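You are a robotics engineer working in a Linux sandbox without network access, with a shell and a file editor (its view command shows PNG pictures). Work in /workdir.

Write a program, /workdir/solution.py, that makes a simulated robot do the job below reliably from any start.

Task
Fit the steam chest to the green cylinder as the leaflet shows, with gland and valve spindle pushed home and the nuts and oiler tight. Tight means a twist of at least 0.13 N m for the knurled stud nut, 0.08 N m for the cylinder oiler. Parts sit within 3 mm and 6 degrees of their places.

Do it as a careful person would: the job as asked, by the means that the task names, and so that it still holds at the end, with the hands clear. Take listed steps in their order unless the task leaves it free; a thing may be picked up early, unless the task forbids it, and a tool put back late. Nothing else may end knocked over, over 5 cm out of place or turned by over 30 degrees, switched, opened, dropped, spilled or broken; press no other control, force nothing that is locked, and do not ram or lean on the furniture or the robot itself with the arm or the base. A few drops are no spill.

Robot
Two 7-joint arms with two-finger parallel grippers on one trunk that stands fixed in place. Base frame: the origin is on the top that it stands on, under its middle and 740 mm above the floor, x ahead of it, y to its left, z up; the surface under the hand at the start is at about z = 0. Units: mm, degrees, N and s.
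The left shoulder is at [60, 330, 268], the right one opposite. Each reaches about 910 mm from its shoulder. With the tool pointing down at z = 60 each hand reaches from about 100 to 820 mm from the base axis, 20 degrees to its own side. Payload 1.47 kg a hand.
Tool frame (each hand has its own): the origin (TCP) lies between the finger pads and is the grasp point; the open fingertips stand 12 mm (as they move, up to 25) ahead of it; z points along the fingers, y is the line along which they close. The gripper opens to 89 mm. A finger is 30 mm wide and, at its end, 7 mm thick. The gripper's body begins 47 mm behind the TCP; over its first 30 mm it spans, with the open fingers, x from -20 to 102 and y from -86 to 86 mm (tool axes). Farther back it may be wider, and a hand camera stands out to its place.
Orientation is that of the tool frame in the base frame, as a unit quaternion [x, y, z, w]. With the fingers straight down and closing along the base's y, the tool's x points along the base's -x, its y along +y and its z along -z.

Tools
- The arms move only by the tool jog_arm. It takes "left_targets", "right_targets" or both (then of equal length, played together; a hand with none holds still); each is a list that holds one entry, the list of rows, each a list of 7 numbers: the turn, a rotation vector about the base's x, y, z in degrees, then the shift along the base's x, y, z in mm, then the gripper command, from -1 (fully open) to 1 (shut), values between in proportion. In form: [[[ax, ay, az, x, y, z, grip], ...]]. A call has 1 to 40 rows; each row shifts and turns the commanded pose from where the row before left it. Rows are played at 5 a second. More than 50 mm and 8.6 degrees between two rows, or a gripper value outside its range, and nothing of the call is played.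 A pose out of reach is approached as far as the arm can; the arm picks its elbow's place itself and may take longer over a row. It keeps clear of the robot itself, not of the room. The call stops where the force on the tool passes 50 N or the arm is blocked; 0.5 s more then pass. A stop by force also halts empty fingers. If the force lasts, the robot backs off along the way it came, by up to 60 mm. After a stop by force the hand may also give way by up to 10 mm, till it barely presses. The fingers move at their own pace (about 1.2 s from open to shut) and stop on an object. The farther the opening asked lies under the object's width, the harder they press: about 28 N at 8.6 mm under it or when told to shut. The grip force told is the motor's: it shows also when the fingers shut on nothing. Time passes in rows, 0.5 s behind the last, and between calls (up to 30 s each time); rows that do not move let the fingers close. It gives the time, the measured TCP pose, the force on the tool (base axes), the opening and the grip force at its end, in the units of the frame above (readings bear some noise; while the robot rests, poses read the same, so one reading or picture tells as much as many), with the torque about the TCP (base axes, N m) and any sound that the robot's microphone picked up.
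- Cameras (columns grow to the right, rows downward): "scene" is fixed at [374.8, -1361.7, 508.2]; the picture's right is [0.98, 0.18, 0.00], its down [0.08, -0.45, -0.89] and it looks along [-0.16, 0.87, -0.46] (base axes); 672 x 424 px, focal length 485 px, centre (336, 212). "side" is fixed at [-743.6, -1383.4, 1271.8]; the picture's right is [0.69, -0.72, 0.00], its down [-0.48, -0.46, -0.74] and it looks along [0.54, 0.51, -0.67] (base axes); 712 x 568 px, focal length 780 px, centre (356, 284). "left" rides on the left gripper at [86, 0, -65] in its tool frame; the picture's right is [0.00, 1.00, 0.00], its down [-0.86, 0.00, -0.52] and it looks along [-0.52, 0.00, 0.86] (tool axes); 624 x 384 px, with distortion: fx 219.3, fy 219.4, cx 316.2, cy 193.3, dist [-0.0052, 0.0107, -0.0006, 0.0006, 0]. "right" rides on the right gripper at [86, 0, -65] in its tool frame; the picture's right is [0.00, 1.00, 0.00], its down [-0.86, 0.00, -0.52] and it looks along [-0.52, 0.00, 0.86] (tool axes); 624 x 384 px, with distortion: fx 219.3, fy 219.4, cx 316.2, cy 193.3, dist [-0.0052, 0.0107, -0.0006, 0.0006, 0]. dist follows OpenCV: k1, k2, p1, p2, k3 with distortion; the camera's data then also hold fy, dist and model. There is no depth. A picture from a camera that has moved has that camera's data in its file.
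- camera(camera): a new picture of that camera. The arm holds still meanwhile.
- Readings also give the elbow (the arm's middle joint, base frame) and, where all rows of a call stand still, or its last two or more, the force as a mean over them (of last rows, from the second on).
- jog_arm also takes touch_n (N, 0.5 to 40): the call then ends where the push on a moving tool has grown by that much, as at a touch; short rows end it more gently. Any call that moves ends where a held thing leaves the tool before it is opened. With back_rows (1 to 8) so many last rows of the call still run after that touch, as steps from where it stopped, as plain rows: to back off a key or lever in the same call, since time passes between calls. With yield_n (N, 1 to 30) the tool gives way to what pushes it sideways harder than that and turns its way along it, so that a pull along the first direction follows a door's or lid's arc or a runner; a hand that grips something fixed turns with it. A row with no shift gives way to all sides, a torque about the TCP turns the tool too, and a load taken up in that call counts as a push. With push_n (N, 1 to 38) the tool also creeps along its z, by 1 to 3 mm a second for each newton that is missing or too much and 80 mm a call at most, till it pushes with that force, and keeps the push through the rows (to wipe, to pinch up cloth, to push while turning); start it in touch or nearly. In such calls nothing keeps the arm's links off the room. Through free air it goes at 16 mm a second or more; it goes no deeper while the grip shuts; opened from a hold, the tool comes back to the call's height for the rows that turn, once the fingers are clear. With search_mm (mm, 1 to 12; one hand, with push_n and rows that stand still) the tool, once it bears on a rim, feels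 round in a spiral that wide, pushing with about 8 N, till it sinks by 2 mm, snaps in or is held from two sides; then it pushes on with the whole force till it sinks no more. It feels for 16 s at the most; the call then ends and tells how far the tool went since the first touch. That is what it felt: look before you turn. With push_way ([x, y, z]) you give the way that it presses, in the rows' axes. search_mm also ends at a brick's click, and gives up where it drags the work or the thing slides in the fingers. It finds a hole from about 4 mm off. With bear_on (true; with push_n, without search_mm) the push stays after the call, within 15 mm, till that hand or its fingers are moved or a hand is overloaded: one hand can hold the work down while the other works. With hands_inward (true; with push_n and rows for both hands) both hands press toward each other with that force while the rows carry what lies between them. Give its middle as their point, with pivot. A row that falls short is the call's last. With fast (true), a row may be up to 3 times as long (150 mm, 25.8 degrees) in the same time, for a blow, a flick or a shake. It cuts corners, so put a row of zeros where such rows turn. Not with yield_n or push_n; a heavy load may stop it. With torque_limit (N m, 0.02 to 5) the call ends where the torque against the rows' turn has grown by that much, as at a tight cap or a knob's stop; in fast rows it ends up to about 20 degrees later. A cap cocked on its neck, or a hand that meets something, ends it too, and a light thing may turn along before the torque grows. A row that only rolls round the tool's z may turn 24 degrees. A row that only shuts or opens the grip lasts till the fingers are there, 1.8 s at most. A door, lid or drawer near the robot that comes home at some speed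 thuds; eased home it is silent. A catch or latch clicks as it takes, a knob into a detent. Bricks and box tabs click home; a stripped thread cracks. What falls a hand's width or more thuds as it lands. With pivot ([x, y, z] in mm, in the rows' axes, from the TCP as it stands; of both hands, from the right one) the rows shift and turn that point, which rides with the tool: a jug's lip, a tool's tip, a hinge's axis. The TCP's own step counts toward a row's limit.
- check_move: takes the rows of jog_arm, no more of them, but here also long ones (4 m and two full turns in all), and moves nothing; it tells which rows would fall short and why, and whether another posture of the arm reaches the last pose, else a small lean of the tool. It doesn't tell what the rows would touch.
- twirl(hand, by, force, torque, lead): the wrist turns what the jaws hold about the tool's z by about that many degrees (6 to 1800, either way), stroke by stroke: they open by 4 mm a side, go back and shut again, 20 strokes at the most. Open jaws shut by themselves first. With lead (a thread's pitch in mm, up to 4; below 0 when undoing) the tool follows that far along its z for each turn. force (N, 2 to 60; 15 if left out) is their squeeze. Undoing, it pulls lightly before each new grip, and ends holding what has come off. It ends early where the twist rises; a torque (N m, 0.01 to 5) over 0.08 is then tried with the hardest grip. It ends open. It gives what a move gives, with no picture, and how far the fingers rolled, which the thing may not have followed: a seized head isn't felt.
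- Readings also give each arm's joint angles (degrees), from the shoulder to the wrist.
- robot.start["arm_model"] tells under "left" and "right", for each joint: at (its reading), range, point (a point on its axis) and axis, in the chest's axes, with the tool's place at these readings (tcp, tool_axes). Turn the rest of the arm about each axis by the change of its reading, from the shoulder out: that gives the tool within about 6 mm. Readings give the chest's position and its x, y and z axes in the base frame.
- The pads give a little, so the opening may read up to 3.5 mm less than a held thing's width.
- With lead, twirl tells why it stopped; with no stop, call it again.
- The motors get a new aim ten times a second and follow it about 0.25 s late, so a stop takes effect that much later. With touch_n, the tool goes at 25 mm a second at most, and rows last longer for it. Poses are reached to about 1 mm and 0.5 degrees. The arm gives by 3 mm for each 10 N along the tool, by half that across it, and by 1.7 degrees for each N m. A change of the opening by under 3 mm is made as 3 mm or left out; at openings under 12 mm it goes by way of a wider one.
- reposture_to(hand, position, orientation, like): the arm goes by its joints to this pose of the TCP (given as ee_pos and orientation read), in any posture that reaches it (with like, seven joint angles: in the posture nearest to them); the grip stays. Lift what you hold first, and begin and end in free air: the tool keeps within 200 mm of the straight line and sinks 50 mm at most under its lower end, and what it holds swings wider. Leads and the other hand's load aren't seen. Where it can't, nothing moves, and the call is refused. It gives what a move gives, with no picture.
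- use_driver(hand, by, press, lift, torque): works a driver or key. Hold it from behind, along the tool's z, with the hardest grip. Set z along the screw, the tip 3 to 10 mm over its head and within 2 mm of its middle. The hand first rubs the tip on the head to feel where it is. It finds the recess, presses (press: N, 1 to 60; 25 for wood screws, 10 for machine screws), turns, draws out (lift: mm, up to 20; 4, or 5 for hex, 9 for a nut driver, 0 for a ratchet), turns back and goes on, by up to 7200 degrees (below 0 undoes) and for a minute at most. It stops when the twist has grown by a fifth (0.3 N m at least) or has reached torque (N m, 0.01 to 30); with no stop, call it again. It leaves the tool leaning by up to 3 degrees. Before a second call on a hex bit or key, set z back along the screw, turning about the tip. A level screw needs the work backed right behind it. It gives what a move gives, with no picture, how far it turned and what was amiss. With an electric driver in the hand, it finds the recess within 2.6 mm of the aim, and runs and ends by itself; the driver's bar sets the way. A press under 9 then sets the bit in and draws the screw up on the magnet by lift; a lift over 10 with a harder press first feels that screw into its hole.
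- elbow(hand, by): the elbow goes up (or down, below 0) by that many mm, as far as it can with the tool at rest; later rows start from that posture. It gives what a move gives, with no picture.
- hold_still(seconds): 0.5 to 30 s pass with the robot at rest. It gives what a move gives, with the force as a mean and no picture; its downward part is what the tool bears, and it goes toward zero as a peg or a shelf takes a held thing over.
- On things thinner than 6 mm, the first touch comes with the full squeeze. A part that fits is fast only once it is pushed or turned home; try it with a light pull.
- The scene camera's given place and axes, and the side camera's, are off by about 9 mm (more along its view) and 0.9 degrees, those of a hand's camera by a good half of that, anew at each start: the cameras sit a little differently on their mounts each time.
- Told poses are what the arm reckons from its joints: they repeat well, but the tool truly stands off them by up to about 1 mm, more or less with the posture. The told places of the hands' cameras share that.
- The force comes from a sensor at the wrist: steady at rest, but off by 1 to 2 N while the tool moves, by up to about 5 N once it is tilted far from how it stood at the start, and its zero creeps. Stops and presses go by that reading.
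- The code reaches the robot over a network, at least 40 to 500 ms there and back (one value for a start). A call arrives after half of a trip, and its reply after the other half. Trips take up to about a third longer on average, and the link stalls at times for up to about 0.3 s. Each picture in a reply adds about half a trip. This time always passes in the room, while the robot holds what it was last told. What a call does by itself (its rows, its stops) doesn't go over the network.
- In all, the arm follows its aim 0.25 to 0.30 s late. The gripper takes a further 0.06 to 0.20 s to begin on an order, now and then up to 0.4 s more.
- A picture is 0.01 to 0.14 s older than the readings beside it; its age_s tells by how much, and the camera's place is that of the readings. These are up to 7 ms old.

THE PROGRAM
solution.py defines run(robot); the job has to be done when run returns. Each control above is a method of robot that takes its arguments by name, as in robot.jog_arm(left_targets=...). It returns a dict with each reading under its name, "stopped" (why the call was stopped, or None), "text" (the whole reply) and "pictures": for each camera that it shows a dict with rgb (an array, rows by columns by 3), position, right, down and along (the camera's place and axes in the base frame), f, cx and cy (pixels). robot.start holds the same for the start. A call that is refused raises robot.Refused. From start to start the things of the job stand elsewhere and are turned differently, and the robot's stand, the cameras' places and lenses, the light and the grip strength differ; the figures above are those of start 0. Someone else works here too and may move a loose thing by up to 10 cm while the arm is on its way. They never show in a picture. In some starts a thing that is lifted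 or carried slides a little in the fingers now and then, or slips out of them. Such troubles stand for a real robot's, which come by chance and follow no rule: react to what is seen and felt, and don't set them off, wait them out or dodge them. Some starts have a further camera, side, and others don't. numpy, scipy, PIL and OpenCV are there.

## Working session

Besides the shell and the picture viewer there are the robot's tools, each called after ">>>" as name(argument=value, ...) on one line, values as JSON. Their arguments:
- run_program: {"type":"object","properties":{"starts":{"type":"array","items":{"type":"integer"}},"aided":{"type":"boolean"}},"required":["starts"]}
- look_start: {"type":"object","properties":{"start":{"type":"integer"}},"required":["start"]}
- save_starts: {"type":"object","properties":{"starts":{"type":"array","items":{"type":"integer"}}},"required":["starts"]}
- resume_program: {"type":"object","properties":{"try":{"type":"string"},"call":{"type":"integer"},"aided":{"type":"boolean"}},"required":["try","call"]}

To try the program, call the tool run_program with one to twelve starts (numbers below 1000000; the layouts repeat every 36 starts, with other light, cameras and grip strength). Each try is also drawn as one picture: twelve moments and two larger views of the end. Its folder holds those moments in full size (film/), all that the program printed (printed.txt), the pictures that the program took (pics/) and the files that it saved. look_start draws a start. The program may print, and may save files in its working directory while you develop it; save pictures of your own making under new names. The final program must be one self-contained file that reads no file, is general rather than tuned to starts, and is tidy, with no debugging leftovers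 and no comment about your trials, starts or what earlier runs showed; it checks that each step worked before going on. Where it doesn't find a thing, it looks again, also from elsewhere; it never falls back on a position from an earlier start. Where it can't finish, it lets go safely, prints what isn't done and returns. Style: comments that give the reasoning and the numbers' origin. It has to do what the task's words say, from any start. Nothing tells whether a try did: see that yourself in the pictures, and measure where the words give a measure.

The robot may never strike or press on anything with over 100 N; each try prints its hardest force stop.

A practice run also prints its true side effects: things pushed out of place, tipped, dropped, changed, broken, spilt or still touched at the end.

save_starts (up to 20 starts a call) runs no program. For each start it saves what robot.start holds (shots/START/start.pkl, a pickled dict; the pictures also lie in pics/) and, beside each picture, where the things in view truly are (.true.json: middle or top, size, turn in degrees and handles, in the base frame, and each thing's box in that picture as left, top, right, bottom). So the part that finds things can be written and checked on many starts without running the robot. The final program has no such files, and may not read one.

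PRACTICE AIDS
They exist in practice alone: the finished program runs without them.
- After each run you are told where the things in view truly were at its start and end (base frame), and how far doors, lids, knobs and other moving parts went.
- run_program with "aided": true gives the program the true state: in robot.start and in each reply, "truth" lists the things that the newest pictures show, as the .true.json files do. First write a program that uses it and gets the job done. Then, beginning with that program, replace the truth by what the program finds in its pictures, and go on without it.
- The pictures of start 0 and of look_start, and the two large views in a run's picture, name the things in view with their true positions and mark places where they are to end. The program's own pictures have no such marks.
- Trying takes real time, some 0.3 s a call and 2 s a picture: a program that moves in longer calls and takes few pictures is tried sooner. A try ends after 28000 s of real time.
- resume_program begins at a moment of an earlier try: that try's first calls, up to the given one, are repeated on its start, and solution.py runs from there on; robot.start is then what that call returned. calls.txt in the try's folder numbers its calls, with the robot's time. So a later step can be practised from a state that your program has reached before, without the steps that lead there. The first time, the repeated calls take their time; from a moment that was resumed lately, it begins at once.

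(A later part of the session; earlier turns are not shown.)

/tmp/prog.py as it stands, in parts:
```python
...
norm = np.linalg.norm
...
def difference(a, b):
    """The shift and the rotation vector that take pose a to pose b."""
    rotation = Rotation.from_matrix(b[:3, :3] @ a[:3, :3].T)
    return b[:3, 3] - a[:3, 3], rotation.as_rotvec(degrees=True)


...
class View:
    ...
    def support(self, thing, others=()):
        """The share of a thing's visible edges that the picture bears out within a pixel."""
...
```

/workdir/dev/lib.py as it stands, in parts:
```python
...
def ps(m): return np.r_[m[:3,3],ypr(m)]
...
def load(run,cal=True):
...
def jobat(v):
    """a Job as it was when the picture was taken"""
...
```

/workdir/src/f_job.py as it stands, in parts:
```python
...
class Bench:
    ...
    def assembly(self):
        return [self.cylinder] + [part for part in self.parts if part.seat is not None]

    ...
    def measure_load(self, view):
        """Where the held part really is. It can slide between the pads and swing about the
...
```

>>> run_program(starts=[8,20,1,5], aided=true)

```text
start 8: the program ran to its end; ended at 420 s after 215 calls; force stops 0; side effects: none; picture: runs/042_start8/film.png
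truly, at the start (base frame, mm): copper gasket middle [275.0, 239.0, 21.0], turned -79.0 degrees; steam chest middle [409.0, 7.0, 13.0], turned 92.0 degrees; slide valve middle [198.0, 48.0, 11.0], turned -130.0 degrees; brass gland middle [111.0, -86.0, 10.0], turned -71.0 degrees; valve spindle middle [230.0, -211.0, 25.0], turned -79.0 degrees; copper gasket middle [369.0, 256.0, 21.0], turned -79.0 degrees; chest cover middle [91.0, 99.0, 13.0], turned -53.0 degrees; cylinder oiler middle [300.0, -160.0, 12.0], turned 133.0 degrees; knurled stud nut middle [376.0, -71.0, 6.0], turned -110.0 degrees; knurled stud nut middle [266.0, -304.0, 6.0], turned 134.0 degrees; knurled stud nut middle [201.0, -66.0, 6.0], turned -150.0 degrees; knurled stud nut middle [410.0, 145.0, 6.0], turned 152.0 degrees; leaflet middle [575.0, 84.0, 133.0], turned -88.0 degrees; gasket rack middle [322.0, 247.0, 10.0], turned -79.0 degrees; green cylinder middle [296.0, -4.0, 65.0], turned -90.0 degrees; spindle rest middle [230.0, -214.0, 14.0], turned -79.0 degrees
truly, at the end (base frame, mm): copper gasket middle [296.0, 15.0, 79.0], turned -90.0 degrees; steam chest middle [296.0, 16.0, 93.0], turned -90.0 degrees; slide valve middle [296.0, 15.0, 89.0], turned 90.0 degrees; brass gland middle [296.0, -33.0, 92.0], turned -90.0 degrees; valve spindle middle [296.0, -7.0, 92.0], turned -90.0 degrees; copper gasket middle [361.0, 228.0, 21.0], turned -102.0 degrees; chest cover middle [91.0, 99.0, 13.0], turned -53.0 degrees; cylinder oiler middle [300.0, -160.0, 12.0], turned 133.0 degrees; knurled stud nut middle [376.0, -71.0, 6.0], turned -110.0 degrees; knurled stud nut middle [266.0, -304.0, 6.0], turned 134.0 degrees; knurled stud nut middle [201.0, -66.0, 6.0], turned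 -150.0 degrees; knurled stud nut middle [410.0, 145.0, 6.0], turned 152.0 degrees; gasket rack middle [322.0, 247.0, 10.0], turned -79.0 degrees; green cylinder middle [296.0, -4.0, 65.0], turned -90.0 degrees; leaflet middle [575.0, 84.0, 133.0], turned -88.0 degrees; domed hub cap middle [381.0, 505.0, 12.0], turned -90.0 degrees
6 the second gasket : the gasket slipped out of the fingers 206
6 the second gasket : neither arm can get at the gasket 212
6 the second gasket : neither arm can get at the gasket 215
FAIL 6 the second gasket Setback('neither arm can get at the gasket') 420

start 20: the program ran to its end; ended at 458 s after 205 calls; force stops 0; side effects: none; picture: runs/042_start20/film.png
truly, at the start (base frame, mm): copper gasket middle [363.0, 335.0, 21.0], turned -99.0 degrees; steam chest middle [155.0, 133.0, 13.0], turned -66.0 degrees; slide valve middle [98.0, 30.0, 11.0], turned -113.0 degrees; brass gland middle [333.0, -365.0, 10.0], turned -154.0 degrees; valve spindle middle [290.0, -261.0, 25.0], turned -123.0 degrees; copper gasket middle [458.0, 320.0, 21.0], turned -99.0 degrees; chest cover middle [404.0, 176.0, 13.0], turned -51.0 degrees; cylinder oiler middle [384.0, -57.0, 12.0], turned 120.0 degrees; knurled stud nut middle [364.0, -142.0, 6.0], turned 172.0 degrees; knurled stud nut middle [184.0, -27.0, 6.0], turned 40.0 degrees; knurled stud nut middle [438.0, -174.0, 6.0], turned 119.0 degrees; knurled stud nut middle [119.0, -108.0, 6.0], turned 49.0 degrees; green cylinder middle [296.0, -4.0, 65.0], turned -90.0 degrees; leaflet middle [598.0, 20.0, 133.0], turned -88.0 degrees; spindle rest middle [288.0, -264.0, 14.0], turned -123.0 degrees; gasket rack middle [410.0, 328.0, 10.0], turned -99.0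 degrees
truly, at the end (base frame, mm): copper gasket middle [304.0, 17.0, 106.0], turned 95.0 degrees; steam chest middle [155.0, 133.0, 13.0], turned -66.0 degrees; slide valve middle [98.0, 30.0, 11.0], turned -113.0 degrees; brass gland middle [333.0, -365.0, 10.0], turned -154.0 degrees; valve spindle middle [290.0, -261.0, 25.0], turned -123.0 degrees; copper gasket middle [410.0, 241.0, 9.0], turned -148.0 degrees; chest cover middle [404.0, 176.0, 13.0], turned -51.0 degrees; cylinder oiler middle [384.0, -57.0, 12.0], turned 120.0 degrees; knurled stud nut middle [364.0, -142.0, 6.0], turned 172.0 degrees; knurled stud nut middle [184.0, -27.0, 6.0], turned 40.0 degrees; knurled stud nut middle [438.0, -174.0, 6.0], turned 119.0 degrees; knurled stud nut middle [119.0, -108.0, 6.0], turned 49.0 degrees; gasket rack middle [410.0, 328.0, 10.0], turned -99.0 degrees; green cylinder middle [296.0, -3.0, 65.0], turned -90.0 degrees; domed hub cap middle [381.0, 505.0, 12.0], turned -90.0 degrees; leaflet middle [598.0, 20.0, 133.0], turned -88.0 degrees
1 the first gasket : the gasket slipped out of the fingers 60
 recover: the gasket was not where it had been
1 the first gasket : the gasket catches on its way in 187
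1 the first gasket : the gasket slipped out of the fingers 205
FAIL 1 the first gasket Dropped('the gasket slipped out of the fingers') 458

start 1: the program ran to its end; ended at 435 s after 228 calls; force stops 0; side effects: none; picture: runs/042_start1/film.png
truly, at the start (base frame, mm): copper gasket middle [338.0, 426.0, 21.0], turned -89.0 degrees; steam chest middle [162.0, 66.0, 13.0], turned 41.0 degrees; slide valve middle [220.0, 320.0, 11.0], turned -33.0 degrees; brass gland middle [458.0, -149.0, 10.0], turned 120.0 degrees; valve spindle middle [98.0, -102.0, 25.0], turned -102.0 degrees; copper gasket middle [434.0, 427.0, 21.0], turned -89.0 degrees; chest cover middle [367.0, 289.0, 13.0], turned -88.0 degrees; cylinder oiler middle [342.0, -30.0, 12.0], turned -76.0 degrees; knurled stud nut middle [398.0, -52.0, 6.0], turned -10.0 degrees; knurled stud nut middle [168.0, -207.0, 6.0], turned 66.0 degrees; knurled stud nut middle [186.0, -156.0, 6.0], turned -127.0 degrees; knurled stud nut middle [184.0, -17.0, 6.0], turned 116.0 degrees; green cylinder middle [296.0, 96.0, 65.0], turned -90.0 degrees; gasket rack middle [386.0, 427.0, 10.0], turned -89.0 degrees; leaflet middle [596.0, 157.0, 133.0], turned -91.0 degrees; domed hub cap middle [381.0, 605.0, 12.0], turned -90.0 degrees
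truly, at the end (base frame, mm): copper gasket middle [297.0, 116.0, 79.0], turned -90.0 degrees; steam chest middle [296.0, 116.0, 93.0], turned -90.0 degrees; slide valve middle [296.0, 116.0, 89.0], turned 90.0 degrees; brass gland middle [295.0, 66.0, 92.0], turned -90.0 degrees; valve spindle middle [98.0, -102.0, 25.0], turned -102.0 degrees; copper gasket middle [434.0, 427.0, 21.0], turned -89.0 degrees; chest cover middle [367.0, 289.0, 13.0], turned -88.0 degrees; cylinder oiler middle [342.0, -30.0, 12.0], turned -76.0 degrees; knurled stud nut middle [398.0, -52.0, 6.0], turned -10.0 degrees; knurled stud nut middle [168.0, -207.0, 6.0], turned 66.0 degrees; knurled stud nut middle [186.0, -156.0, 6.0], turned -127.0 degrees; knurled stud nut middle [184.0, -17.0, 6.0], turned 116.0 degrees; spindle rest middle [97.0, -105.0, 14.0], turned -102.0 degrees; steel spoke middle [256.0, 625.0, 22.0], turned 1.0 degrees; spoke rack middle [256.0, 703.0, 10.0], turned -90.0 degrees; green cylinder middle [296.0, 96.0, 65.0], turned -90.0 degrees
5 the valve spindle : the arm fell short of its aim 212
5 the valve spindle : the arm fell short of its aim 220
5 the valve spindle : the arm fell short of its aim 228
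FAIL 5 the valve spindle Setback('the arm fell short of its aim') 434

start 5: the program ran to its end; ended at 512 s after 292 calls; force stops 0; side effects: sc valve is still touched; picture: runs/042_start5/film.png
truly, at the start (base frame, mm): copper gasket middle [208.0, 308.0, 21.0], turned -84.0 degrees; steam chest middle [375.0, 160.0, 13.0], turned -134.0 degrees; slide valve middle [186.0, 191.0, 11.0], turned 128.0 degrees; brass gland middle [337.0, -248.0, 10.0], turned 81.0 degrees; valve spindle middle [280.0, -324.0, 25.0], turned -91.0 degrees; copper gasket middle [303.0, 318.0, 21.0], turned -84.0 degrees; chest cover middle [332.0, -135.0, 13.0], turned -175.0 degrees; cylinder oiler middle [440.0, -246.0, 12.0], turned 30.0 degrees; knurled stud nut middle [471.0, -3.0, 6.0], turned 140.0 degrees; knurled stud nut middle [140.0, 20.0, 6.0], turned 61.0 degrees; knurled stud nut middle [409.0, 60.0, 6.0], turned -169.0 degrees; knurled stud nut middle [244.0, -230.0, 6.0], turned -122.0 degrees; green cylinder middle [296.0, -4.0, 65.0], turned -90.0 degrees; leaflet middle [610.0, 1.0, 133.0], turned -90.0 degrees; spindle rest middle [280.0, -327.0, 14.0], turned -91.0 degrees; gasket rack middle [255.0, 313.0, 10.0], turned -84.0 degrees
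truly, at the end (base frame, mm): copper gasket middle [208.0, 308.0, 21.0], turned -84.0 degrees; steam chest middle [375.0, 160.0, 13.0], turned -134.0 degrees; slide valve middle [298.0, 15.0, 92.0], turned 90.0 degrees; brass gland middle [337.0, -248.0, 10.0], turned 81.0 degrees; valve spindle middle [280.0, -324.0, 25.0], turned -91.0 degrees; copper gasket middle [297.0, 16.0, 79.0], turned 90.0 degrees; chest cover middle [332.0, -135.0, 13.0], turned -175.0 degrees; cylinder oiler middle [440.0, -246.0, 12.0], turned 30.0 degrees; knurled stud nut middle [471.0, -3.0, 6.0], turned 140.0 degrees; knurled stud nut middle [140.0, 20.0, 6.0], turned 61.0 degrees; knurled stud nut middle [409.0, 60.0, 6.0], turned -169.0 degrees; knurled stud nut middle [244.0, -230.0, 6.0], turned -122.0 degrees; green cylinder middle [296.0, -4.0, 65.0], turned -90.0 degrees; idler gear middle [131.0, -640.0, 19.0], turned -73.0 degrees; leaflet middle [610.0, 1.0, 133.0], turned -90.0 degrees; gasket rack middle [255.0, 313.0, 10.0], turned -84.0 degrees
2 the slide valve : the valve does not stay in its place 141
2 the slide valve : the valve does not stay in its place 218
2 the slide valve : the valve does not stay in its place 292
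FAIL 2 the slide valve Setback('the valve does not stay in its place') 512
```

```bash
cd /workdir; for r in 042_start8 042_start1 042_start5; do echo == $r; grep "#" runs/$r/log.txt | sed 's/  */ /g' | cut -c1-150 | head -42; done
```

```text
== 042_start8
 # assembly [296.4 15.67 -0.3 -90.02 0.05 0.02] [0.89]
 # slide gasket 35.1 [ 0.1 -0.2 0.7 0.04 0. 0. ]
 # slide gasket 3.1 [ 0.2 -0.4 0.9 0.08 0.07 -0.01]
 # seated gasket [ 0.04 0.54 -0.16] [-0.23 -0.06 0.12] 1.0 0.94 [296.95 15.59 -0.15 -89.99 0.1 0.04]
 # assembly [295.59 14.49 0.03 -89.98 0.08 -0.01] [0.68, 1.0]
 # slide valve 2.0 [ 0.1 -0.1 1.7 0.02 0.03 0. ]
 # slide valve 0.1 [-0.2 -0.6 2.2 0.03 0.02 0. ]
 # seated valve [ 0.66 -1. -0.65] [-1.62 0.23 -0.16] 0.98 0.87 [295.62 14.58 0.3 -89.98 0.1 -0.04]
 # slide valve 1.8 [-0.4 -0.5 1.9 0. -0.03 -0.01]
 # slide valve 0.3 [0.5 0.3 1.7 0. 0.03 0. ]
 # seated valve [ 0.22 -0.13 -1.02] [-0.25 -0.11 0.19] 1.0 0.88 [295.29 14.42 0.06 -89.95 0.1 -0.09]
 # assembly [295.63 14.31 0.26 -89.68 0.06 -0.1 ] [0.76, 0.88, 0.84]
 # slide chest 37.8 [ 0.1 1.7 -0.4 -0.05 0.02 -0.01]
 # slide chest 1.4 [ 0.5 0.6 0. -0.05 0.06 0.01]
 # seated chest [-0.26 0.71 -0.36] [-0.07 -0.37 -0.15] 0.98 0.62 [295.02 14.42 0.07 -89.73 0.05 -0.12]
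 # assembly [295.03 14.43 0.02 -90.03 0.05 -0.18] [0.59, 0.0, 0.96, 0.71]
 # assembly [295. 14.36 0.11 -89.95 0.03 -0.18] [0.7, 0.0, 0.97, 0.98]
 # slide gland 2.2 [ 0. 0.2 -0.1 -0.03 0. -0.01]
 # slide gland -1.1 [ 0.1 -1.1 -0.1 -0.04 0.06 0.01]
 # home -1.3 [ 0.8 -4.7 -0.5 -0.09 0.05 0.04]
 # eased -1.4 [ 0.5 -2.8 -0.6 -0.07 0.03 0.02]
 # seated gland [-0.03 -0.03 -0.09] [ 0.71 0.83 -0.21] 0.88 0.47 [294.9 14.41 0.07 -89.94 0.04 -0.22]
 # assembly [294.86 13.8 0.45 -90.27 0.08 -0.28] [0.61, 0.0, 0.98, 0.86, 0.67]
 # assembly [294.31 13.42 0.4 -90.02 0.12 -0.28] [0.44, 0.0, 0.83, 0.0, 0.73]
 # slide spindle -1.4 [ 0.6 -0.7 0.7 0. 0.02 -0.03]
 # home -1.5 [ 1.6 -6.6 1.9 0.02 0.02 -0.03]
 # eased -1.4 [ 0.7 -0.5 0.8 -0.01 0.03 -0.04]
 # seated spindle [-0.21 -0.11 0.36] [0.01 0.01 0.37] 0.6 0.34 [294.53 14.41 0.37 -90.15 0.16 -0.33]
 # SETBACK the gasket slipped out of the fingers
 # SETBACK neither arm can get at the gasket
 # SETBACK neither arm can get at the gasket
== 042_start1
 # assembly [296.23 116.47 -0.28 -89.58 -0.03 -0.03] [0.83]
 # slide gasket 51.4 [-0.4 -0.7 0. -0.02 -0.05 0.01]
 # slide gasket 35.4 [-0.1 0. 1.4 -0.12 -0.02 0. ]
 # slide gasket 2.8 [ 0.1 0. 1. 0. -0.01 -0.01]
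 # seated gasket [-0.62 0.18 0.2 ] [-0. 0.25 -0.09] 1.0 0.94 [296.02 116.35 -0.14 -89.6 -0.05 -0.1 ]
 # assembly [295.91 116.72 -0.33 -89.68 0.05 -0.13] [0.81, 1.0]
 # slide valve 3.0 [ 0.1 -0.2 1.6 0.03 0.04 0. ]
 # slide valve 1.1 [ 0. -0.1 1.6 0.01 -0.02 0.01]
 # seated valve [-1.48 -0.61 -0.18] [ 0.82 -0.67 0.65] 0.91 0.92 [295.74 116.74 -0.33 -89.7 0.08 -0.23]
 # slide valve 3.0 [-0.2 0.2 2.6 0.01 -0.02 -0.01]
 # slide valve 0.7 [ 0. -0.1 2.6 -0.05 0. -0.01]
 # seated valve [-0.47 0.17 0.01] [-0.45 -0.36 0.15] 0.91 0.92 [295.86 116.73 -0.2 -89.59 0.08 -0.17]
 # assembly [295.97 116.89 -0.47 -89.63 0.11 -0.14] [0.73, 1.0, 0.85]
 # slide chest 50.7 [ 0.1 0.1 0.2 -0.02 0.01 -0.01]
 # slide chest 38.8 [-0.3 -0.4 0. -0.03 0.02 -0.01]
 # slide chest 0.9 [-0.4 -0.8 0.2 0.02 0.01 -0.03]
 # seated chest [-0.73 0.5 -0.4 ] [-0.14 0.28 0.1 ] 0.98 0.63 [296.27 116.96 -0.16 -89.7 0.12 -0.14]
 # assembly [295.84 116.94 -0.16 -89.81 0.11 -0.17] [0.67, 0.0, 0.96, 0.73]
 # assembly [295.97 117.03 0.24 -89.8 0.09 -0.17] [0.82, 0.0, 0.99, 0.5]
 # slide gland 12.6 [-0.4 -0.5 0. 0.01 -0.06 0. ]
 # slide gland 2.0 [ 0. -1.2 0.1 0.02 -0.03 0.01]
 # slide gland 1.9 [ 0.2 -0.6 0.3 -0.01 -0.01 0. ]
 # slide gland 1.8 [ 0.3 -1. 0.4 -0.01 0. 0.01]
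 # slide gland 1.9 [ 0. -0.3 0.2 -0.04 0. 0.01]
 # slide gland 1.8 [-0.2 -0.7 0.1 0.01 -0.05 0.01]
 # assembly [295.49 116.88 -0.21 -89.75 0.1 -0.25] [0.67, 0.0, 0.95, 0.73]
 # assembly [295.77 117.06 0.07 -89.78 0.09 -0.23] [0.82, 0.0, 0.99, 0.74]
 # slide gland 2.1 [ 0.3 -0.7 0.1 0.03 0. -0.01]
 # slide gland 1.9 [ 0.1 -0.2 0.1 -0.04 -0.02 0. ]
 # slide gland 1.9 [ 0.3 -0.7 0.3 -0.02 0. 0. ]
 # slide gland 2.2 [ 0.4 -0.3 0.2 -0.05 0.01 -0.01]
 # slide gland 2.1 [ 0.3 -0.4 0.2 0. 0.02 -0.01]
 # assembly [295.49 116.99 -0.19 -89.76 0.09 -0.3 ] [0.7, 0.0, 0.97, 0.73]
 # assembly [295.74 116.88 0.09 -89.8 0.08 -0.28] [0.8, 0.0, 0.99, 0.84]
 # slide gland 1.8 [ 0.1 -0.9 0.2 0.05 -0.01 0. ]
 # slide gland 1.8 [ 0.3 -0.4 0.2 0. 0.01 0. ]
 # home 2.1 [ 0.5 -5.2 -1.8 -0.1 -0.02 0.01]
 # eased 2.0 [ 0.6 -3.1 -1.1 -0.05 0.01 0. ]
 # seated gland [ 0.33 -0.56 -0.14] [-0.43 1.06 0.05] 1.0 0.52 [295.59 116.9 -0.21 -89.92 0.09 -0.31]
 # SETBACK the arm fell short of its aim
 # SETBACK the arm fell short of its aim
 # SETBACK the arm fell short of its aim
== 042_start5
 # assembly [296.55 16.23 -0.14 -89.96 0.03 0.07] [0.88]
 # slide gasket 52.3 [ 0.2 -0.2 0.7 -0.02 0.01 0. ]
 # slide gasket 35.3 [ 0. -0.2 0.2 -0.01 0.02 -0.01]
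 # slide gasket 2.9 [ 0. 0.5 1. -0.05 0.04 -0.02]
 # seated gasket [-0.55 0.66 -0.09] [-0.09 -0.03 0.09] 1.0 0.94 [296.66 16.35 -0.2 -89.97 0.02 0.06]
 # assembly [296.76 15.98 -0.02 -89.93 -0. 0.07] [0.78, 1.0]
 # slide valve 0.1 [-0.3 0.1 1.2 0. -0.03 0. ]
 # seated valve [ 0.2 1.46 -0.49] [ 0.19 0.02 -0.84] 0.88 0.91 [296.69 16.14 0.02 -89.94 0.03 0.07]
 # slide valve -0.0 [ 0.2 -0.4 1.7 0.08 0.03 -0.01]
 # seated valve [-0.19 1.55 -0.16] [ 0.34 0.98 -0.25] 0.89 0.91 [296.68 16.29 -0.1 -89.93 0.02 0.05]
 # slide valve 1.5 [-0.2 0. 0.2 -0.03 0. 0. ]
 # seated valve [-0.35 1.56 -0.31] [ 0.07 0.52 -0. ] 0.95 0.91 [296.67 16.19 0.08 -89.93 0.02 0.06]
 # slide valve 2.2 [-0.2 0.1 1.6 0.03 0.04 0.01]
 # slide valve -0.0 [ 0.1 -0.1 2.2 0.06 0.06 0.02]
 # seated valve [-0.5 1.5 -0.26] [ 0.16 -0.05 -0.02] 0.89 0.91 [296.73 16.24 -0.2 -89.93 0.06 0.06]
 # SETBACK the valve does not stay in its place
 # assembly [296.99 16.32 0.22 -89.95 0.06 0.06] [0.79, 1.0]
 # slide valve 2.0 [-0.1 0. 1.5 -0.01 0. 0.01]
 # slide valve -0.0 [ 0. 0.4 2.1 -0.02 0.08 0. ]
 # seated valve [-0.86 1.57 -0.54] [ 0.27 -0.46 -0.07] 0.91 0.91 [296.67 16.07 -0.03 -89.94 0.03 0.05]
 # slide valve -0.0 [-0.1 0.4 1.7 -0.04 -0.02 0.01]
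 # seated valve [ 0.43 0.89 -0.75] [0.02 0.13 0.02] 0.82 0.92 [296.71 16.05 0.25 -89.95 0.04 0.05]
 # slide valve 1.8 [-0.1 0. 1.5 -0.02 -0.03 0. ]
 # seated valve [ 0.48 1.38 -0.5 ] [0.25 0.16 0.19] 0.89 0.91 [296.7 16.07 0.17 -89.94 0.04 0.05]
 # slide valve -0.5 [-0.3 0.1 1.7 -0.02 -0.05 0. ]
 # seated valve [ 0.05 1.52 -0.2 ] [-0.2 0.4 -0.34] 0.98 0.92 [296.82 16.38 0.06 -89.95 0.04 0.05]
 # SETBACK the valve does not stay in its place
 # assembly [296.92 15.92 0.05 -89.93 0.05 0.08] [0.78, 1.0]
 # slide valve -0.3 [0.2 0.2 1.2 0.02 0.05 0. ]
 # seated valve [-0.37 1.32 -0.36] [ 0.27 0.9 -0.23] 0.88 0.92 [296.66 16.03 0.05 -89.92 0.06 0.08]
 # slide valve -0.0 [-0.2 0.1 1.3 0.05 -0.03 0.01]
 # seated valve [ 0.43 1.03 -0.63] [ 0.46 0.05 -0.31] 0.86 0.91 [296.82 16.36 -0.13 -89.96 0.08 0.06]
 # slide valve -0.1 [-0.1 0.5 2.2 -0.03 0. 0.02]
 # seated valve [ 0.44 1.46 -0.77] [ 0.87 -0.09 -0.83] 0.89 0.91 [296.74 16.33 -0.11 -89.93 0.07 0.05]
 # slide valve -0.1 [ 0.3 -0.2 1.3 -0.02 0.02 -0.01]
 # seated valve [ 0.78 1.37 -0.57] [ 0.16 -0.17 -0.45] 0.84 0.91 [296.84 16.45 -0.1 -89.93 0.07 0.06]
 # SETBACK the valve does not stay in its place
```

```bash
cd /workdir; dev/L 042_start5 2 170 | sed -n 8,48p
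```

```text
82 178s l 3 [187.3 189.1 61.5 128.1 10. -0. ] e [-0.7 -0.2 0.8] F [-0.5,-0.3,-0.4] T [0.0,-0.09,-0.02] w 28.4 J7 -8.1 
84 181s l 9 [296.6 46.7 168.4 90. 10.1 0. ] e [ 0.1 -0. 0.1] F [-1.1,0.0,0.0] T [-0.04,-0.17,-0.03] w 28.4 J7 -34.5 
85 camera left
 # assembly [296.76 15.98 -0.02 -89.93 -0. 0.07] [0.78,1.0]
86 183s l 2 [296.4 11.8 168.2 89.7 10.2 0. ] e [-1. -0. -0.2] F [-1.2,0.4,-0.1] T [-0.11,-0.17,-0.03] w 28.4 J7 -31.4 
87 186s l 11 {'touch_n': 5} [297.2 12. 116.5 89.7 10.1 0. ] e [-0.2 0.2 -0.7] F [-0.9,0.1,0.1] T [-0.07,-0.14,-0.03] w 28.4 J7 -29.3 
88 189s l 8 {'touch_n': 3} [297.3 11.7 109.3 89.7 10.1 0. ] e [-0. -0.2 1.6] F [-1.2,0.2,1.3] T [-0.07,-0.17,-0.03] w 28.4 J7 -28.9 stopped in row 8: TOUCH
 # slide valve 0.1 [-0.3 0.1 1.2 0. -0.03 0. ]
89 191s l 1 [297.3 11.7 109.3 89.7 10.1 0. ] e [0. 0. 0.] F [-0.9,0.2,1.3] T [-0.07,-0.13,-0.03] w 40.0 J7 -28.9 
90 192s l 3 [296.9 11.6 119.8 89.7 10. -0.1] e [-0.4 -0.1 0.5] F [-0.9,0.2,1.4] T [-0.07,-0.14,-0.03] w 40.0 J7 -29.4 
91 194s l 3 [296.8 11.7 154.6 89.7 10. -0.1] e [-0.1 0.1 -0.2] F [-0.7,0.0,1.3] T [-0.04,-0.11,-0.03] w 40.0 J7 -30.9 
93 196s l 1 [296.6 46.4 163.5 90.3 10. -0.1] e [ 0.1 -0. -1.1] F [-0.9,-0.1,1.6] T [-0.03,-0.13,-0.03] w 88.7 J7 -34.2 
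94 camera left
 # seated valve [ 0.2 1.46 -0.49] [ 0.19 0.02 -0.84] 0.88 0.91 [296.69 16.14 0.02 -89.94 0.03 0.07]
96 198s l 2 [297.6 12.7 163.5 89.3 10.4 -0.1] e [-0.3 -0.3 0.5] F [-1.1,-0.1,1.7] T [-0.05,-0.17,-0.04] w 41.7 J7 -31.4 
97 199s l 1 [298.5 13. 163.2 89.3 10.4 -0.1] e [0.6 0. 0.2] F [-0.9,0.1,1.3] T [-0.05,-0.13,-0.03] w 41.7 J7 -31.5 
98 203s l 14 {'touch_n': 6} [298.3 13.3 108.2 89.3 10.4 -0.1] e [0.4 0.3 0.2] F [-0.6,-0.1,1.3] T [-0.02,-0.08,-0.03] w 41.7 J7 -29.0 
99 204s l 1 [297.2 12.9 108.1 89.4 10.5 -0. ] e [-0.8 -0.1 0. ] F [-3.6,-0.1,2.0] T [-0.05,-0.03,0.03] w 28.4 J7 -29.0 
100 206s l 4 {'touch_n': 8} [296.2 13.4 112. 90. 10.2 -0.2] e [-0.4 0.2 0.5] F [-1.0,0.3,-0.1] T [-0.09,-0.15,-0.02] w 28.4 J7 -28.7 
101 208s l 5 {'touch_n': 3} [297.3 13.2 108.5 90. 10.3 0.1] e [0.7 0. 2.4] F [-0.8,-0.1,1.6] T [-0.01,-0.12,-0.03] w 28.4 J7 -28.5 stopped in row 5: TOUCH
 # slide valve -0.0 [ 0.2 -0.4 1.7 0.08 0.03 -0.01]
102 210s l 1 [297.2 13.2 108.5 90. 10.3 0.1] e [-0.1 0. 0. ] F [-0.8,-0.1,1.6] T [-0.03,-0.12,-0.03] w 40.0 J7 -28.5 
103 211s l 3 [297. 13.1 118.5 90. 10.1 -0.1] e [-0.3 -0.1 0. ] F [-0.9,-0.2,1.5] T [-0.02,-0.14,-0.03] w 40.0 J7 -29.1 
104 213s l 3 [296.5 13.3 153.4 90. 10.2 0. ] e [-0.5 0.2 -0.1] F [-1.0,0.1,1.1] T [-0.05,-0.14,-0.03] w 40.0 J7 -30.6 
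106 215s l 1 [296. 46.3 164.4 90.4 10. -0.1] e [-0.5 -0.2 -0.2] F [-0.8,0.2,1.3] T [-0.06,-0.14,-0.03] w 88.7 J7 -34.2 
107 camera left
 # seated valve [-0.19 1.55 -0.16] [ 0.34 0.98 -0.25] 0.89 0.91 [296.68 16.29 -0.1 -89.93 0.02 0.05]
109 218s l 2 [297.4 12.5 163.3 90.2 11. -0.4] e [-0.5 -0.5 0.1] F [-1.0,0.2,1.5] T [-0.08,-0.15,-0.02] w 42.0 J7 -30.1 
110 219s l 1 [297.5 12.7 163.3 90.2 11. -0.4] e [-0.4 -0.3 0.1] F [-1.1,0.2,1.3] T [-0.08,-0.17,-0.02] w 42.0 J7 -30.1 
111 223s l 14 {'touch_n': 6} [297.9 13.1 108.2 90.2 11. -0.4] e [-0. 0.1 -0. ] F [-0.9,0.3,1.5] T [-0.09,-0.13,-0.02] w 42.0 J7 -27.5 
112 224s l 1 [297.2 12.6 108.5 90.1 11. -0.3] e [-0.7 -0.4 0.3] F [-3.6,-0.3,2.1] T [-0.06,-0.1,-0.06] w 28.4 J7 -27.6 
113 226s l 4 {'touch_n': 8} [297.2 13.9 111. 90.1 10.1 -0.1] e [ 0.6 0.6 -0.4] F [-0.8,0.1,-0.1] T [-0.05,-0.12,-0.02] w 28.4 J7 -28.8 
114 228s l 4 {'touch_n': 3} [297.3 13.9 109.9 90.1 10.1 -0. ] e [0.7 0.6 3.1] F [-1.0,0.1,0.1] T [-0.08,-0.12,-0.02] w 28.4 J7 -28.7 stopped in row 4: TOUCH
 # slide valve 1.5 [-0.2 0. 0.2 -0.03 0. 0. ]
115 229s l 1 [297.3 13.6 111.1 90.1 10.1 -0.1] e [ 0. -0.3 1.2] F [-1.2,0.1,1.6] T [-0.06,-0.17,-0.03] w 40.0 J7 -28.7 
116 231s l 3 [296.8 12.8 121.2 90.1 10. -0.1] e [-0.5 -1.1 1.3] F [-1.0,0.0,1.2] T [-0.04,-0.14,-0.03] w 40.0 J7 -29.2 
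117 232s l 3 [296.5 13.8 155.8 90.1 10. -0.1] e [-0.3 1. -0.4] F [-0.9,0.1,1.6] T [-0.06,-0.12,-0.04] w 40.0 J7 -30.8 
119 234s l 1 [296.2 47.2 164.2 90.3 10.1 -0.2] e [-0.3 0.6 -0.3] F [-1.0,-0.1,1.3] T [-0.03,-0.15,-0.02] w 88.7 J7 -34.6 
120 camera left
 # seated valve [-0.35 1.56 -0.31] [ 0.07 0.52 -0. ] 0.95 0.91 [296.67 16.19 0.08 -89.93 0.02 0.06]
122 236s l 2 [297.7 13.1 162.9 90.2 10.7 -0.2] e [-0.4 -0.2 -0.4] F [-1.1,0.2,1.1] T [-0.07,-0.14,-0.03] w 41.7 J7 -30.6 
```

```bash
cd /workdir; dev/L 042_start20 1 150 | awk '/^(5[5-9]|60|9[0-9]|10[0-9]|11[0-2]|18[5-9]|19[0-9]|20[0-5]) /||/#/' | head -90; dev/L 042_start1 5 150 | head -22
```

```text
55 126s l 3 [363. 335.6 47.2 -98.4 0.2 0. ] e [ 0.6 -0.3 1. ] F [0.0,0.2,-1.3] T [-0.04,0.01,-0.01] w 58.1 J7 78.8 ['head pan,tilt: [1.6,64.2]']
56 127s l 3 [362. 335.6 68.6 -98.3 0.1 -0.1] e [-0.5 -0.2 0.2] F [0.1,0.4,-1.4] T [-0.05,0.02,-0.01] w 58.1 J7 78.4 ['head pan,tilt: [1.6,64.2]']
58 134s l 24 [295.5 59.7 160.8 90.4 -0.2 0. ] e [-0.1 -1.2 -0.1] F [-0.1,0.7,-1.5] T [-0.12,0.01,0.01] w 58.1 J7 -42.8 ['head pan,tilt: [1.6,64.2]']
59 camera left
 # assembly [295.84 16.15 -0.14 -89.7 0.04 0.05] [0.86]
60 135s l 3 [296.6 15.7 160.9 90.4 0. 0.2] e [ 0.3 -0.8 0. ] F [-0.1,0.4,-0.6] T [-0.08,0.0,-0.01] w 48.1 J7 -38.3 stopped in row 3: the held thing le
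 # SETBACK the gasket slipped out of the fingers
91 195s r 7 [ 330. -575.5 250.4 90.4 -20.1 -0. ] e [ 0. -0.5 0.4] F [-0.2,0.4,0.1] T [-0.03,-0.03,0.02] w 88.8 J7 42.4 ['head pan,tilt: [1.6,64.2]']
92 camera right
 # SETBACK2 the gasket was not where it had been
94 207s r 7 [ 160.2 -689.6 300.4 120.2 -0.1 0.1] e [0.2 0.4 0.4] F [0.0,0.2,-0.2] T [-0.03,0.0,0.0] w 88.8 J7 -14.9 ['head pan,tilt: [1.6,64.2]']
96 213s l 18 [457.6 321.2 93.7 -98.8 0.1 0.1] e [-0.9 0.1 0.5] F [0.2,0.5,-0.3] T [-0.08,0.04,-0.01] w 72.2 J7 82.7 ['head pan,tilt: [1.6,64.2]']
97 camera left
98 216s l 1 [456.9 321.4 93.6 -98.8 -0. 0.2] e [-0.4 0.2 0.4] F [0.3,0.3,-0.7] T [-0.05,0.07,0.0] w 65.9 J7 82.8 ['head pan,tilt: [1.6,64.2]']
99 220s l 14 {'touch_n': 6} [456.8 321.4 39.2 -98.8 0.1 0.1] e [-0.5 0.2 1. ] F [0.3,0.3,-0.5] T [-0.04,0.06,0.01] w 65.9 J7 77.2 ['head pan,tilt: [1.
100 222s l 1 [457.1 320.9 39.3 -98.8 -0. 0.2] e [-0.1 -0.4 0.9] F [0.3,1.6,2.1] T [-0.05,0.12,0.01] w 58.1 J7 77.3 ['head pan,tilt: [1.6,64.2]']
101 224s l 3 [456.8 320.8 46.5 -98.9 -0. 0.2] e [-0.4 -0.5 0.1] F [0.4,0.4,-1.3] T [-0.07,0.07,0.0] w 58.1 J7 78.2 ['head pan,tilt: [1.6,64.2]']
102 225s l 3 [456.8 321.1 68.6 -98.8 -0. 0.2] e [-0.3 -0.1 0.2] F [0.4,0.2,-1.4] T [-0.03,0.07,-0.01] w 58.1 J7 80.7 ['head pan,tilt: [1.6,64.2]']
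104 231s l 24 [296. 61.1 160.4 90.3 -0.2 0. ] e [ 0.5 0.1 -0.4] F [0.4,0.3,-1.1] T [-0.05,0.07,-0.01] w 58.1 J7 -37.9 ['head pan,tilt: [1.6,64.2]']
105 camera left
 # assembly [295.94 16.03 -0.11 -89.64 0.08 0.07] [0.77]
106 233s l 3 [296.6 15.4 161.2 90.4 -0.2 0. ] e [ 0.3 -0.2 0.5] F [0.3,0.4,-1.1] T [-0.07,0.05,-0.01] w 58.1 J7 -35.2 ['head pan,tilt: [1.6,64.2]']
107 235s l 2 {'touch_n': 5} [296.4 15.8 153.7 90.4 -0.1 0.1] e [0.1 0.2 0.5] F [0.5,-0.1,-0.1] T [0.01,0.08,0.0] w 58.1 J7 -35.4 stopped in row 2: TOU
108 236s l 40 {'touch_n': 3} [296.3 15.9 153.7 90.4 -0.1 0.1] e [-0.2 0. 47.2] F [0.0,0.1,0.2] T [0.03,0.1,0.0] w 58.1 J7 -35.4 stopped in row 3: TOUC
 # slide gasket 56.5 [-0.5 0.2 0.3 0.02 0.02 0. ]
109 242s l 24 {'push_n': 3,'push_way': [0.0,0.0,-1.0]} [296.6 15.9 152.6 90.5 0.1 -0.1] e [ 0.3 0. -1.1] F [-0.9,0.0,2.8] T [0.14,0.18,0.04] w 58.1 J7
110 243s l 1 [296.5 15.9 152.6 90.5 0.1 -0.1] e [ 0.5 -0. 0. ] F [0.5,0.1,2.8] T [0.15,0.16,-0.02] w 58.1 J7 -35.0 ['head pan,tilt: [1.6,64.2]']
111 245s l 40 {'touch_n': 3} [296.3 15.6 151. 90.4 -0. -0.2] e [ 0.2 -0.4 45.6] F [0.2,-1.0,0.0] T [-0.11,0.04,-0.04] w 58.1 J7 -35.1 stopped in row 4
 # slide gasket 53.8 [-0.3 -0.9 0.1 -0.12 -0.04 -0.04]
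112 250s l 24 {'push_n': 3,'push_way': [0.0,0.0,-1.0]} [296.5 16.3 150.9 90.6 -0.2 0. ] e [ 0.2 0.7 -0.1] F [0.3,0.4,2.6] T [-0.04,0.06,-0.03] w 58.1 
 # slide gasket 53.8 [-0.4 0.7 0.6 -0.07 -0.02 -0.01]
 # slide gasket 53.7 [-0.5 0.1 0.6 -0.14 -0.03 0. ]
 # slide gasket 53.1 [-0.4 -0.5 0.4 -0.09 -0.05 -0.02]
 # slide gasket 51.3 [-0.1 -0.5 0. -0.03 -0.05 -0.05]
 # assembly [295.93 16.06 -0.06 -89.66 0.11 0.08] [0.71]
 # slide gasket 53.6 [ 0.1 -0.4 0.7 0. -0.02 0.01]
 # slide gasket 53.3 [-0.1 -0.7 1.6 -0.01 0. -0.01]
 # slide gasket 50.7 [-0.2 -0.2 -0.2 -0.04 -0.01 0.01]
 # slide gasket 46.5 [-0.1 0.3 0. -0.05 -0.02 0.03]
 # slide gasket 42.9 [-0.1 0.1 0. -0.05 -0.02 0.01]
 # slide gasket 40.4 [-0.1 -0.4 1.5 -0.05 -0.04 0. ]
 # slide gasket 40.2 [-0.4 -0.6 2. -0.03 -0.09 -0.01]
 # slide gasket 40.0 [-0.3 -0.2 2.2 0. -0.09 0.01]
 # slide gasket 39.8 [ 0.1 -0.5 2. -0.01 -0.08 0. ]
 # slide gasket 39.7 [-0.5 -0.4 2.2 0.01 -0.08 0. ]
 # assembly [295.93 16.65 -0.05 -89.82 0.14 0.08] [0.72]
 # slide gasket 55.9 [-0.7 0.3 -2.1 -0.09 0.04 0.02]
 # slide gasket 53.9 [-0.7 -0.5 -1.4 -0.09 0.1 0.01]
 # slide gasket 48.2 [-0.4 0.2 -1.1 -0.07 0.03 0.01]
 # slide gasket 47.8 [ 0.3 -1.5 -1.3 -0.12 0.01 -0.03]
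 # slide gasket 47.1 [-0.6 -0.4 -1.1 -0.07 0.05 -0.01]
 # slide gasket 46.4 [ 0.1 -0.8 -0.7 -0.03 0.04 -0.02]
185 423s l 1 [295. 18.3 137.5 89.9 -19. -0.4] e [-0.2 0.3 -0.1] F [0.9,-0.3,2.8] T [-0.01,0.02,-0.01] w 58.1 J7 -57.3 ['head pan,tilt: [1.6,64.2]']
186 424s l 35 {'touch_n': 3} [295. 18.3 137.4 89.9 -19. -0.4] e [-0.2 0.2 41.6] F [1.1,-0.4,0.9] T [-0.06,0.0,-0.04] w 58.1 J7 -57.5 stopped in row 3:
 # slide gasket 46.2 [ 0.4 -0.8 -0.6 -0.06 0.04 -0.02]
187 426s l 4 {'touch_n': 10} [295.7 19.8 146.6 89.9 -19.2 -0.3] e [-0.6 -1.5 -0.6] F [0.4,-6.0,-3.0] T [-0.1,0.06,0.06] w 58.1 J7 -56.6 ['head pan,til
 # SETBACK the gasket catches on its way in
189 432s l 24 [457.2 318.7 63.7 -98.8 -19.3 -0. ] e [1.2 2.3 0.5] F [0.2,0.3,-0.9] T [-0.03,0.05,-0.01] w 58.1 J7 122.6 ['head pan,tilt: [1.6,64.2]']
190 camera left
191 435s l 7 {'touch_n': 6} [456.3 314.4 34.8 -98.7 -30.2 -0.2] e [0.8 0.1 0.7] F [0.3,0.2,-1.0] T [-0.01,0.07,0.01] w 58.1 J7 143.2 ['head pan,tilt: 
192 436s l 8 {'touch_n': 2} [456.1 314.3 34.7 -98.7 -30.2 -0.2] e [ 0.6 -0. 7.6] F [0.0,0.3,-0.1] T [-0.02,0.03,0.02] w 58.1 J7 143.2 stopped in row 3
193 438s l 1 [456.1 314.3 34.7 -98.7 -30.2 -0.2] e [0. 0. 0.] F [0.2,0.2,-0.5] T [0.0,0.05,0.01] w 69.9 J7 143.2 ['head pan,tilt: [1.6,64.2]']
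194 439s l 3 [455.7 314.2 44.8 -98.7 -30.2 -0.2] e [-0.4 -0.1 0.1] F [0.3,0.2,-0.6] T [0.0,0.05,0.0] w 69.9 J7 141.3 ['head pan,tilt: [1.6,64.2]']
195 441s l 3 [455.2 314.2 79.7 -98.7 -30.2 -0.2] e [-0.5 0. -0.1] F [0.2,0.3,-0.5] T [-0.02,0.04,0.0] w 69.9 J7 133.6 ['head pan,tilt: [1.6,64.2]']
197 444s l 5 [457.4 321.1 93.2 -98.8 0. -0.2] e [ 0.1 -0.1 -0. ] F [0.2,0.3,-0.6] T [-0.05,0.04,-0.01] w 65.9 J7 81.8 ['head pan,tilt: [1.6,64.2]']
198 camera left
199 447s l 1 [457.3 321.1 92.9 -98.3 0. -0.2] e [ 0.9 0.4 -0.3] F [0.3,0.3,-0.3] T [-0.05,0.05,-0.01] w 65.9 J7 82.4 ['head pan,tilt: [1.6,64.2]']
200 450s l 14 {'touch_n': 6} [456.6 321.1 38.8 -98.3 0. -0.2] e [0.2 0.4 0.6] F [0.1,0.5,-0.2] T [-0.08,0.03,0.0] w 65.9 J7 92.4 ['head pan,tilt: [1.6
201 452s l 1 [456.8 321.2 38.9 -98.3 -0.1 -0.1] e [0.3 0.4 0.6] F [-0.3,0.4,0.6] T [-0.04,0.05,0.01] w 58.1 J7 92.3 ['head pan,tilt: [1.6,64.2]']
202 453s l 3 [456.8 321.2 47.2 -98.3 -0.1 -0.1] e [0.3 0.4 0.9] F [0.1,0.5,-1.0] T [-0.07,0.04,0.0] w 58.1 J7 90.6 ['head pan,tilt: [1.6,64.2]']
203 455s l 3 [456.4 320.7 68.6 -98.3 0. -0.2] e [-0.1 -0.2 0.1] F [0.2,0.3,-1.0] T [-0.04,0.05,-0.01] w 58.1 J7 86.3 ['head pan,tilt: [1.6,64.2]']
205 458s l 24 [ 400.8 230.3 69. -158. -0.2 -0.1] e [105.2 169. -92. ] F [0.0,0.5,-0.4] T [-0.07,0.04,0.0] w 48.1 J7 33.0 stopped in row 9: the held th
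 # SETBACK the gasket slipped out of the fingers
===== 5 the valve spindle cpu 38 real 435
207 411s l 22 [ 160.4 690.3 300.6 -119.7 0. 0.3] e [0.4 0.3 0.6] F [0.3,-0.4,0.3] T [0.08,0.06,0.0] w 88.8 J7 37.9 
208 check right 14 right hand would fall short: row 12,13,14 (row 12: the arm would meet the robot's body; short by 21.0 mm and 0.0 degrees; another p
210 418s r 26 [ 86.7 -156.3 99.4 -102. 9.6 -0.1] e [-1.5 -0.9 -0.7] F [0.1,-0.8,-0.1] T [0.1,0.04,-0.03] w 29.2 J7 24.9 
211 camera right
212 419s r 2 [ 87.2 -157.2 100.1 -102.1 5. -0. ] e [ 0.9 0.7 -0.9] F [0.3,-0.8,-0.6] T [0.12,0.06,-0.02] w 29.2 J7 24.4 
 # SETBACK the arm fell short of its aim
213 421s r 1 [ 87.2 -157.2 100.1 -102.1 5. -0. ] e [0. 0. 0.] F [0.3,-0.8,-0.5] T [0.11,0.06,-0.02] w 41.2 J7 24.4 
214 422s r 3 [ 87.3 -157.1 110.5 -101.9 5. -0. ] e [0.1 0.1 0.4] F [0.0,-0.5,-0.3] T [0.07,0.02,-0.02] w 41.2 J7 24.5 
215 423s r 3 [ 86.8 -156.8 145.7 -102.1 4.8 -0.1] e [-0.5 0.3 0.2] F [0.2,-0.5,-0.6] T [0.06,0.05,-0.02] w 41.2 J7 25.4 
216 check right 1 right hand would fall short: row 1 (row 1: the arm would meet the robot's body; short by 62.0 mm and 3.0 degrees; another posture of
218 425s r 2 [ 86.2 -156.4 99.6 -102.7 10.3 0. ] e [-0.4 0.1 -0.5] F [0.3,-0.7,-0.1] T [0.09,0.06,-0.03] w 29.2 J7 24.4 
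219 camera right
220 427s r 2 [ 85.9 -157.4 99.9 -102.6 4.7 0.2] e [-0.2 0.7 -1.1] F [0.1,-0.6,0.0] T [0.08,0.03,-0.01] w 29.2 J7 25.4 
 # SETBACK the arm fell short of its aim
221 428s r 1 [ 85.9 -157.4 99.9 -102.6 4.7 0.2] e [0. 0. 0.] F [0.1,-0.9,-0.1] T [0.13,0.03,-0.01] w 41.2 J7 25.4 
222 430s r 3 [ 86.3 -156.9 110.2 -102.6 4.7 0.2] e [0.4 0.5 0.3] F [0.1,-0.5,-0.5] T [0.05,0.02,-0.02] w 41.2 J7 25.5 
223 431s r 3 [ 86.6 -157.5 145.3 -102.6 4.7 0.2] e [ 0.3 -0.6 0.1] F [-0.4,-0.5,-0.5] T [0.05,-0.04,-0.01] w 41.2 J7 25.5 
224 check right 1 right hand would fall short: row 1 (row 1: the arm would meet the robot's body; short by 61.0 mm and 3.0 degrees; another posture of
226 433s r 2 [ 86.3 -156.6 100. -102.5 10. 0. ] e [-0.1 0.1 -0.1] F [0.0,-1.0,-0.2] T [0.13,0.01,-0.01] w 29.2 J7 24.9 
227 camera right
228 434s r 2 [ 85.9 -157.1 100.7 -102.6 4.6 0.1] e [-0.2 0.5 -0.3] F [-0.1,-0.5,-0.4] T [0.06,0.0,0.0] w 29.2 J7 25.2 
```

```bash
cd /workdir; cat > dev/u2.py <<'E'
exec(open('/workdir/dev/lib.py').read())
cnt=collections.Counter()
for run in sorted(sum([glob.glob('runs/'+g) for g in sys.argv[1:]],[])):
    for v in load(run[5:])[0]:
        if not v.d.get('holding') or 'things' not in v.d: continue
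        j=jobat(v); a=v.arm; h=a.holding; b=a.in_hand; cnt[h.kind]+=1
        try: j.measure_load(v)
        except Setback as e: print(run,v.n,e)
        d=difference(b,a.in_hand)
        if norm(d[0])>2 or norm(d[1])>3: print(run[5:],v.n,h.kind,'in hand',ps(b).round(1),'change',d[0].round(1),d[1].round(1),round(v.support(h,j.assembly()),2))
print(cnt)
E
python dev/u2.py '03[6-9]*' '042*'
```

```text
038_start1 56 gasket in hand [  2.    0.   18.2   0.    0.  180. ] change [-2.1  1.2  0.6] [ 0.  -0.1  0. ] 0.95
038_start1 108 chest in hand [ -2.    0.   28.7   0.    0.  180. ] change [-1.8  1.2  0.5] [-0.1 -0.1  0. ] 1.0
038_start13 77 valve in hand [  0.    0.   30.8 180.    0.  180. ] change [-1.3  0.2  9.6] [-0.2 -0.3  0.2] 0.93
038_start13 103 chest in hand [  2.    0.   28.7  -0.    0.  180. ] change [0.8 1.  2.1] [-0.2 -1.7 -0.1] 0.52
038_start13 117 chest in hand [  2.8   1.   30.8  -0.1  -1.7 179.8] change [-0.7 -0.6  8.6] [0.2 0.8 0.4] 1.0
038_start8 59 gasket in hand [  0.    0.   18.2   0.    0.  180. ] change [-1.1  0.5  2.5] [0.  0.1 0. ] 0.93
042_start1 56 gasket in hand [ -0.    0.   18.2   0.    0.  180. ] change [-1.6  1.3  0.4] [ 0.  -0.1 -0.3] 0.98
042_start1 123 chest in hand [  2.    0.   28.7   0.    0.  180. ] change [-1.9  1.2  0.1] [-0.  -0.1 -0.1] 0.99
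042_start20 161 gasket in hand [   0.4    0.4   18.8    0.    -2.5 -180. ] change [-0.   0.1 -4.7] [ -0.2 -16.7  -0.2] 0.93
042_start20 190 gasket in hand [  0.4   0.6  14.1  -0.1 -19.1 179.8] change [ 1.1  0.2 -2.7] [ -0.1 -11.5   0.1] 0.98
042_start5 238 valve in hand [  2.4  -0.   30.6 180.  -10.  180. ] change [-1.9  0.8  0.6] [-0.  -0.7 -0. ] 0.89
Counter({'gasket': 22, 'gland': 20, 'valve': 13, 'chest': 9, 'spindle': 4})
```

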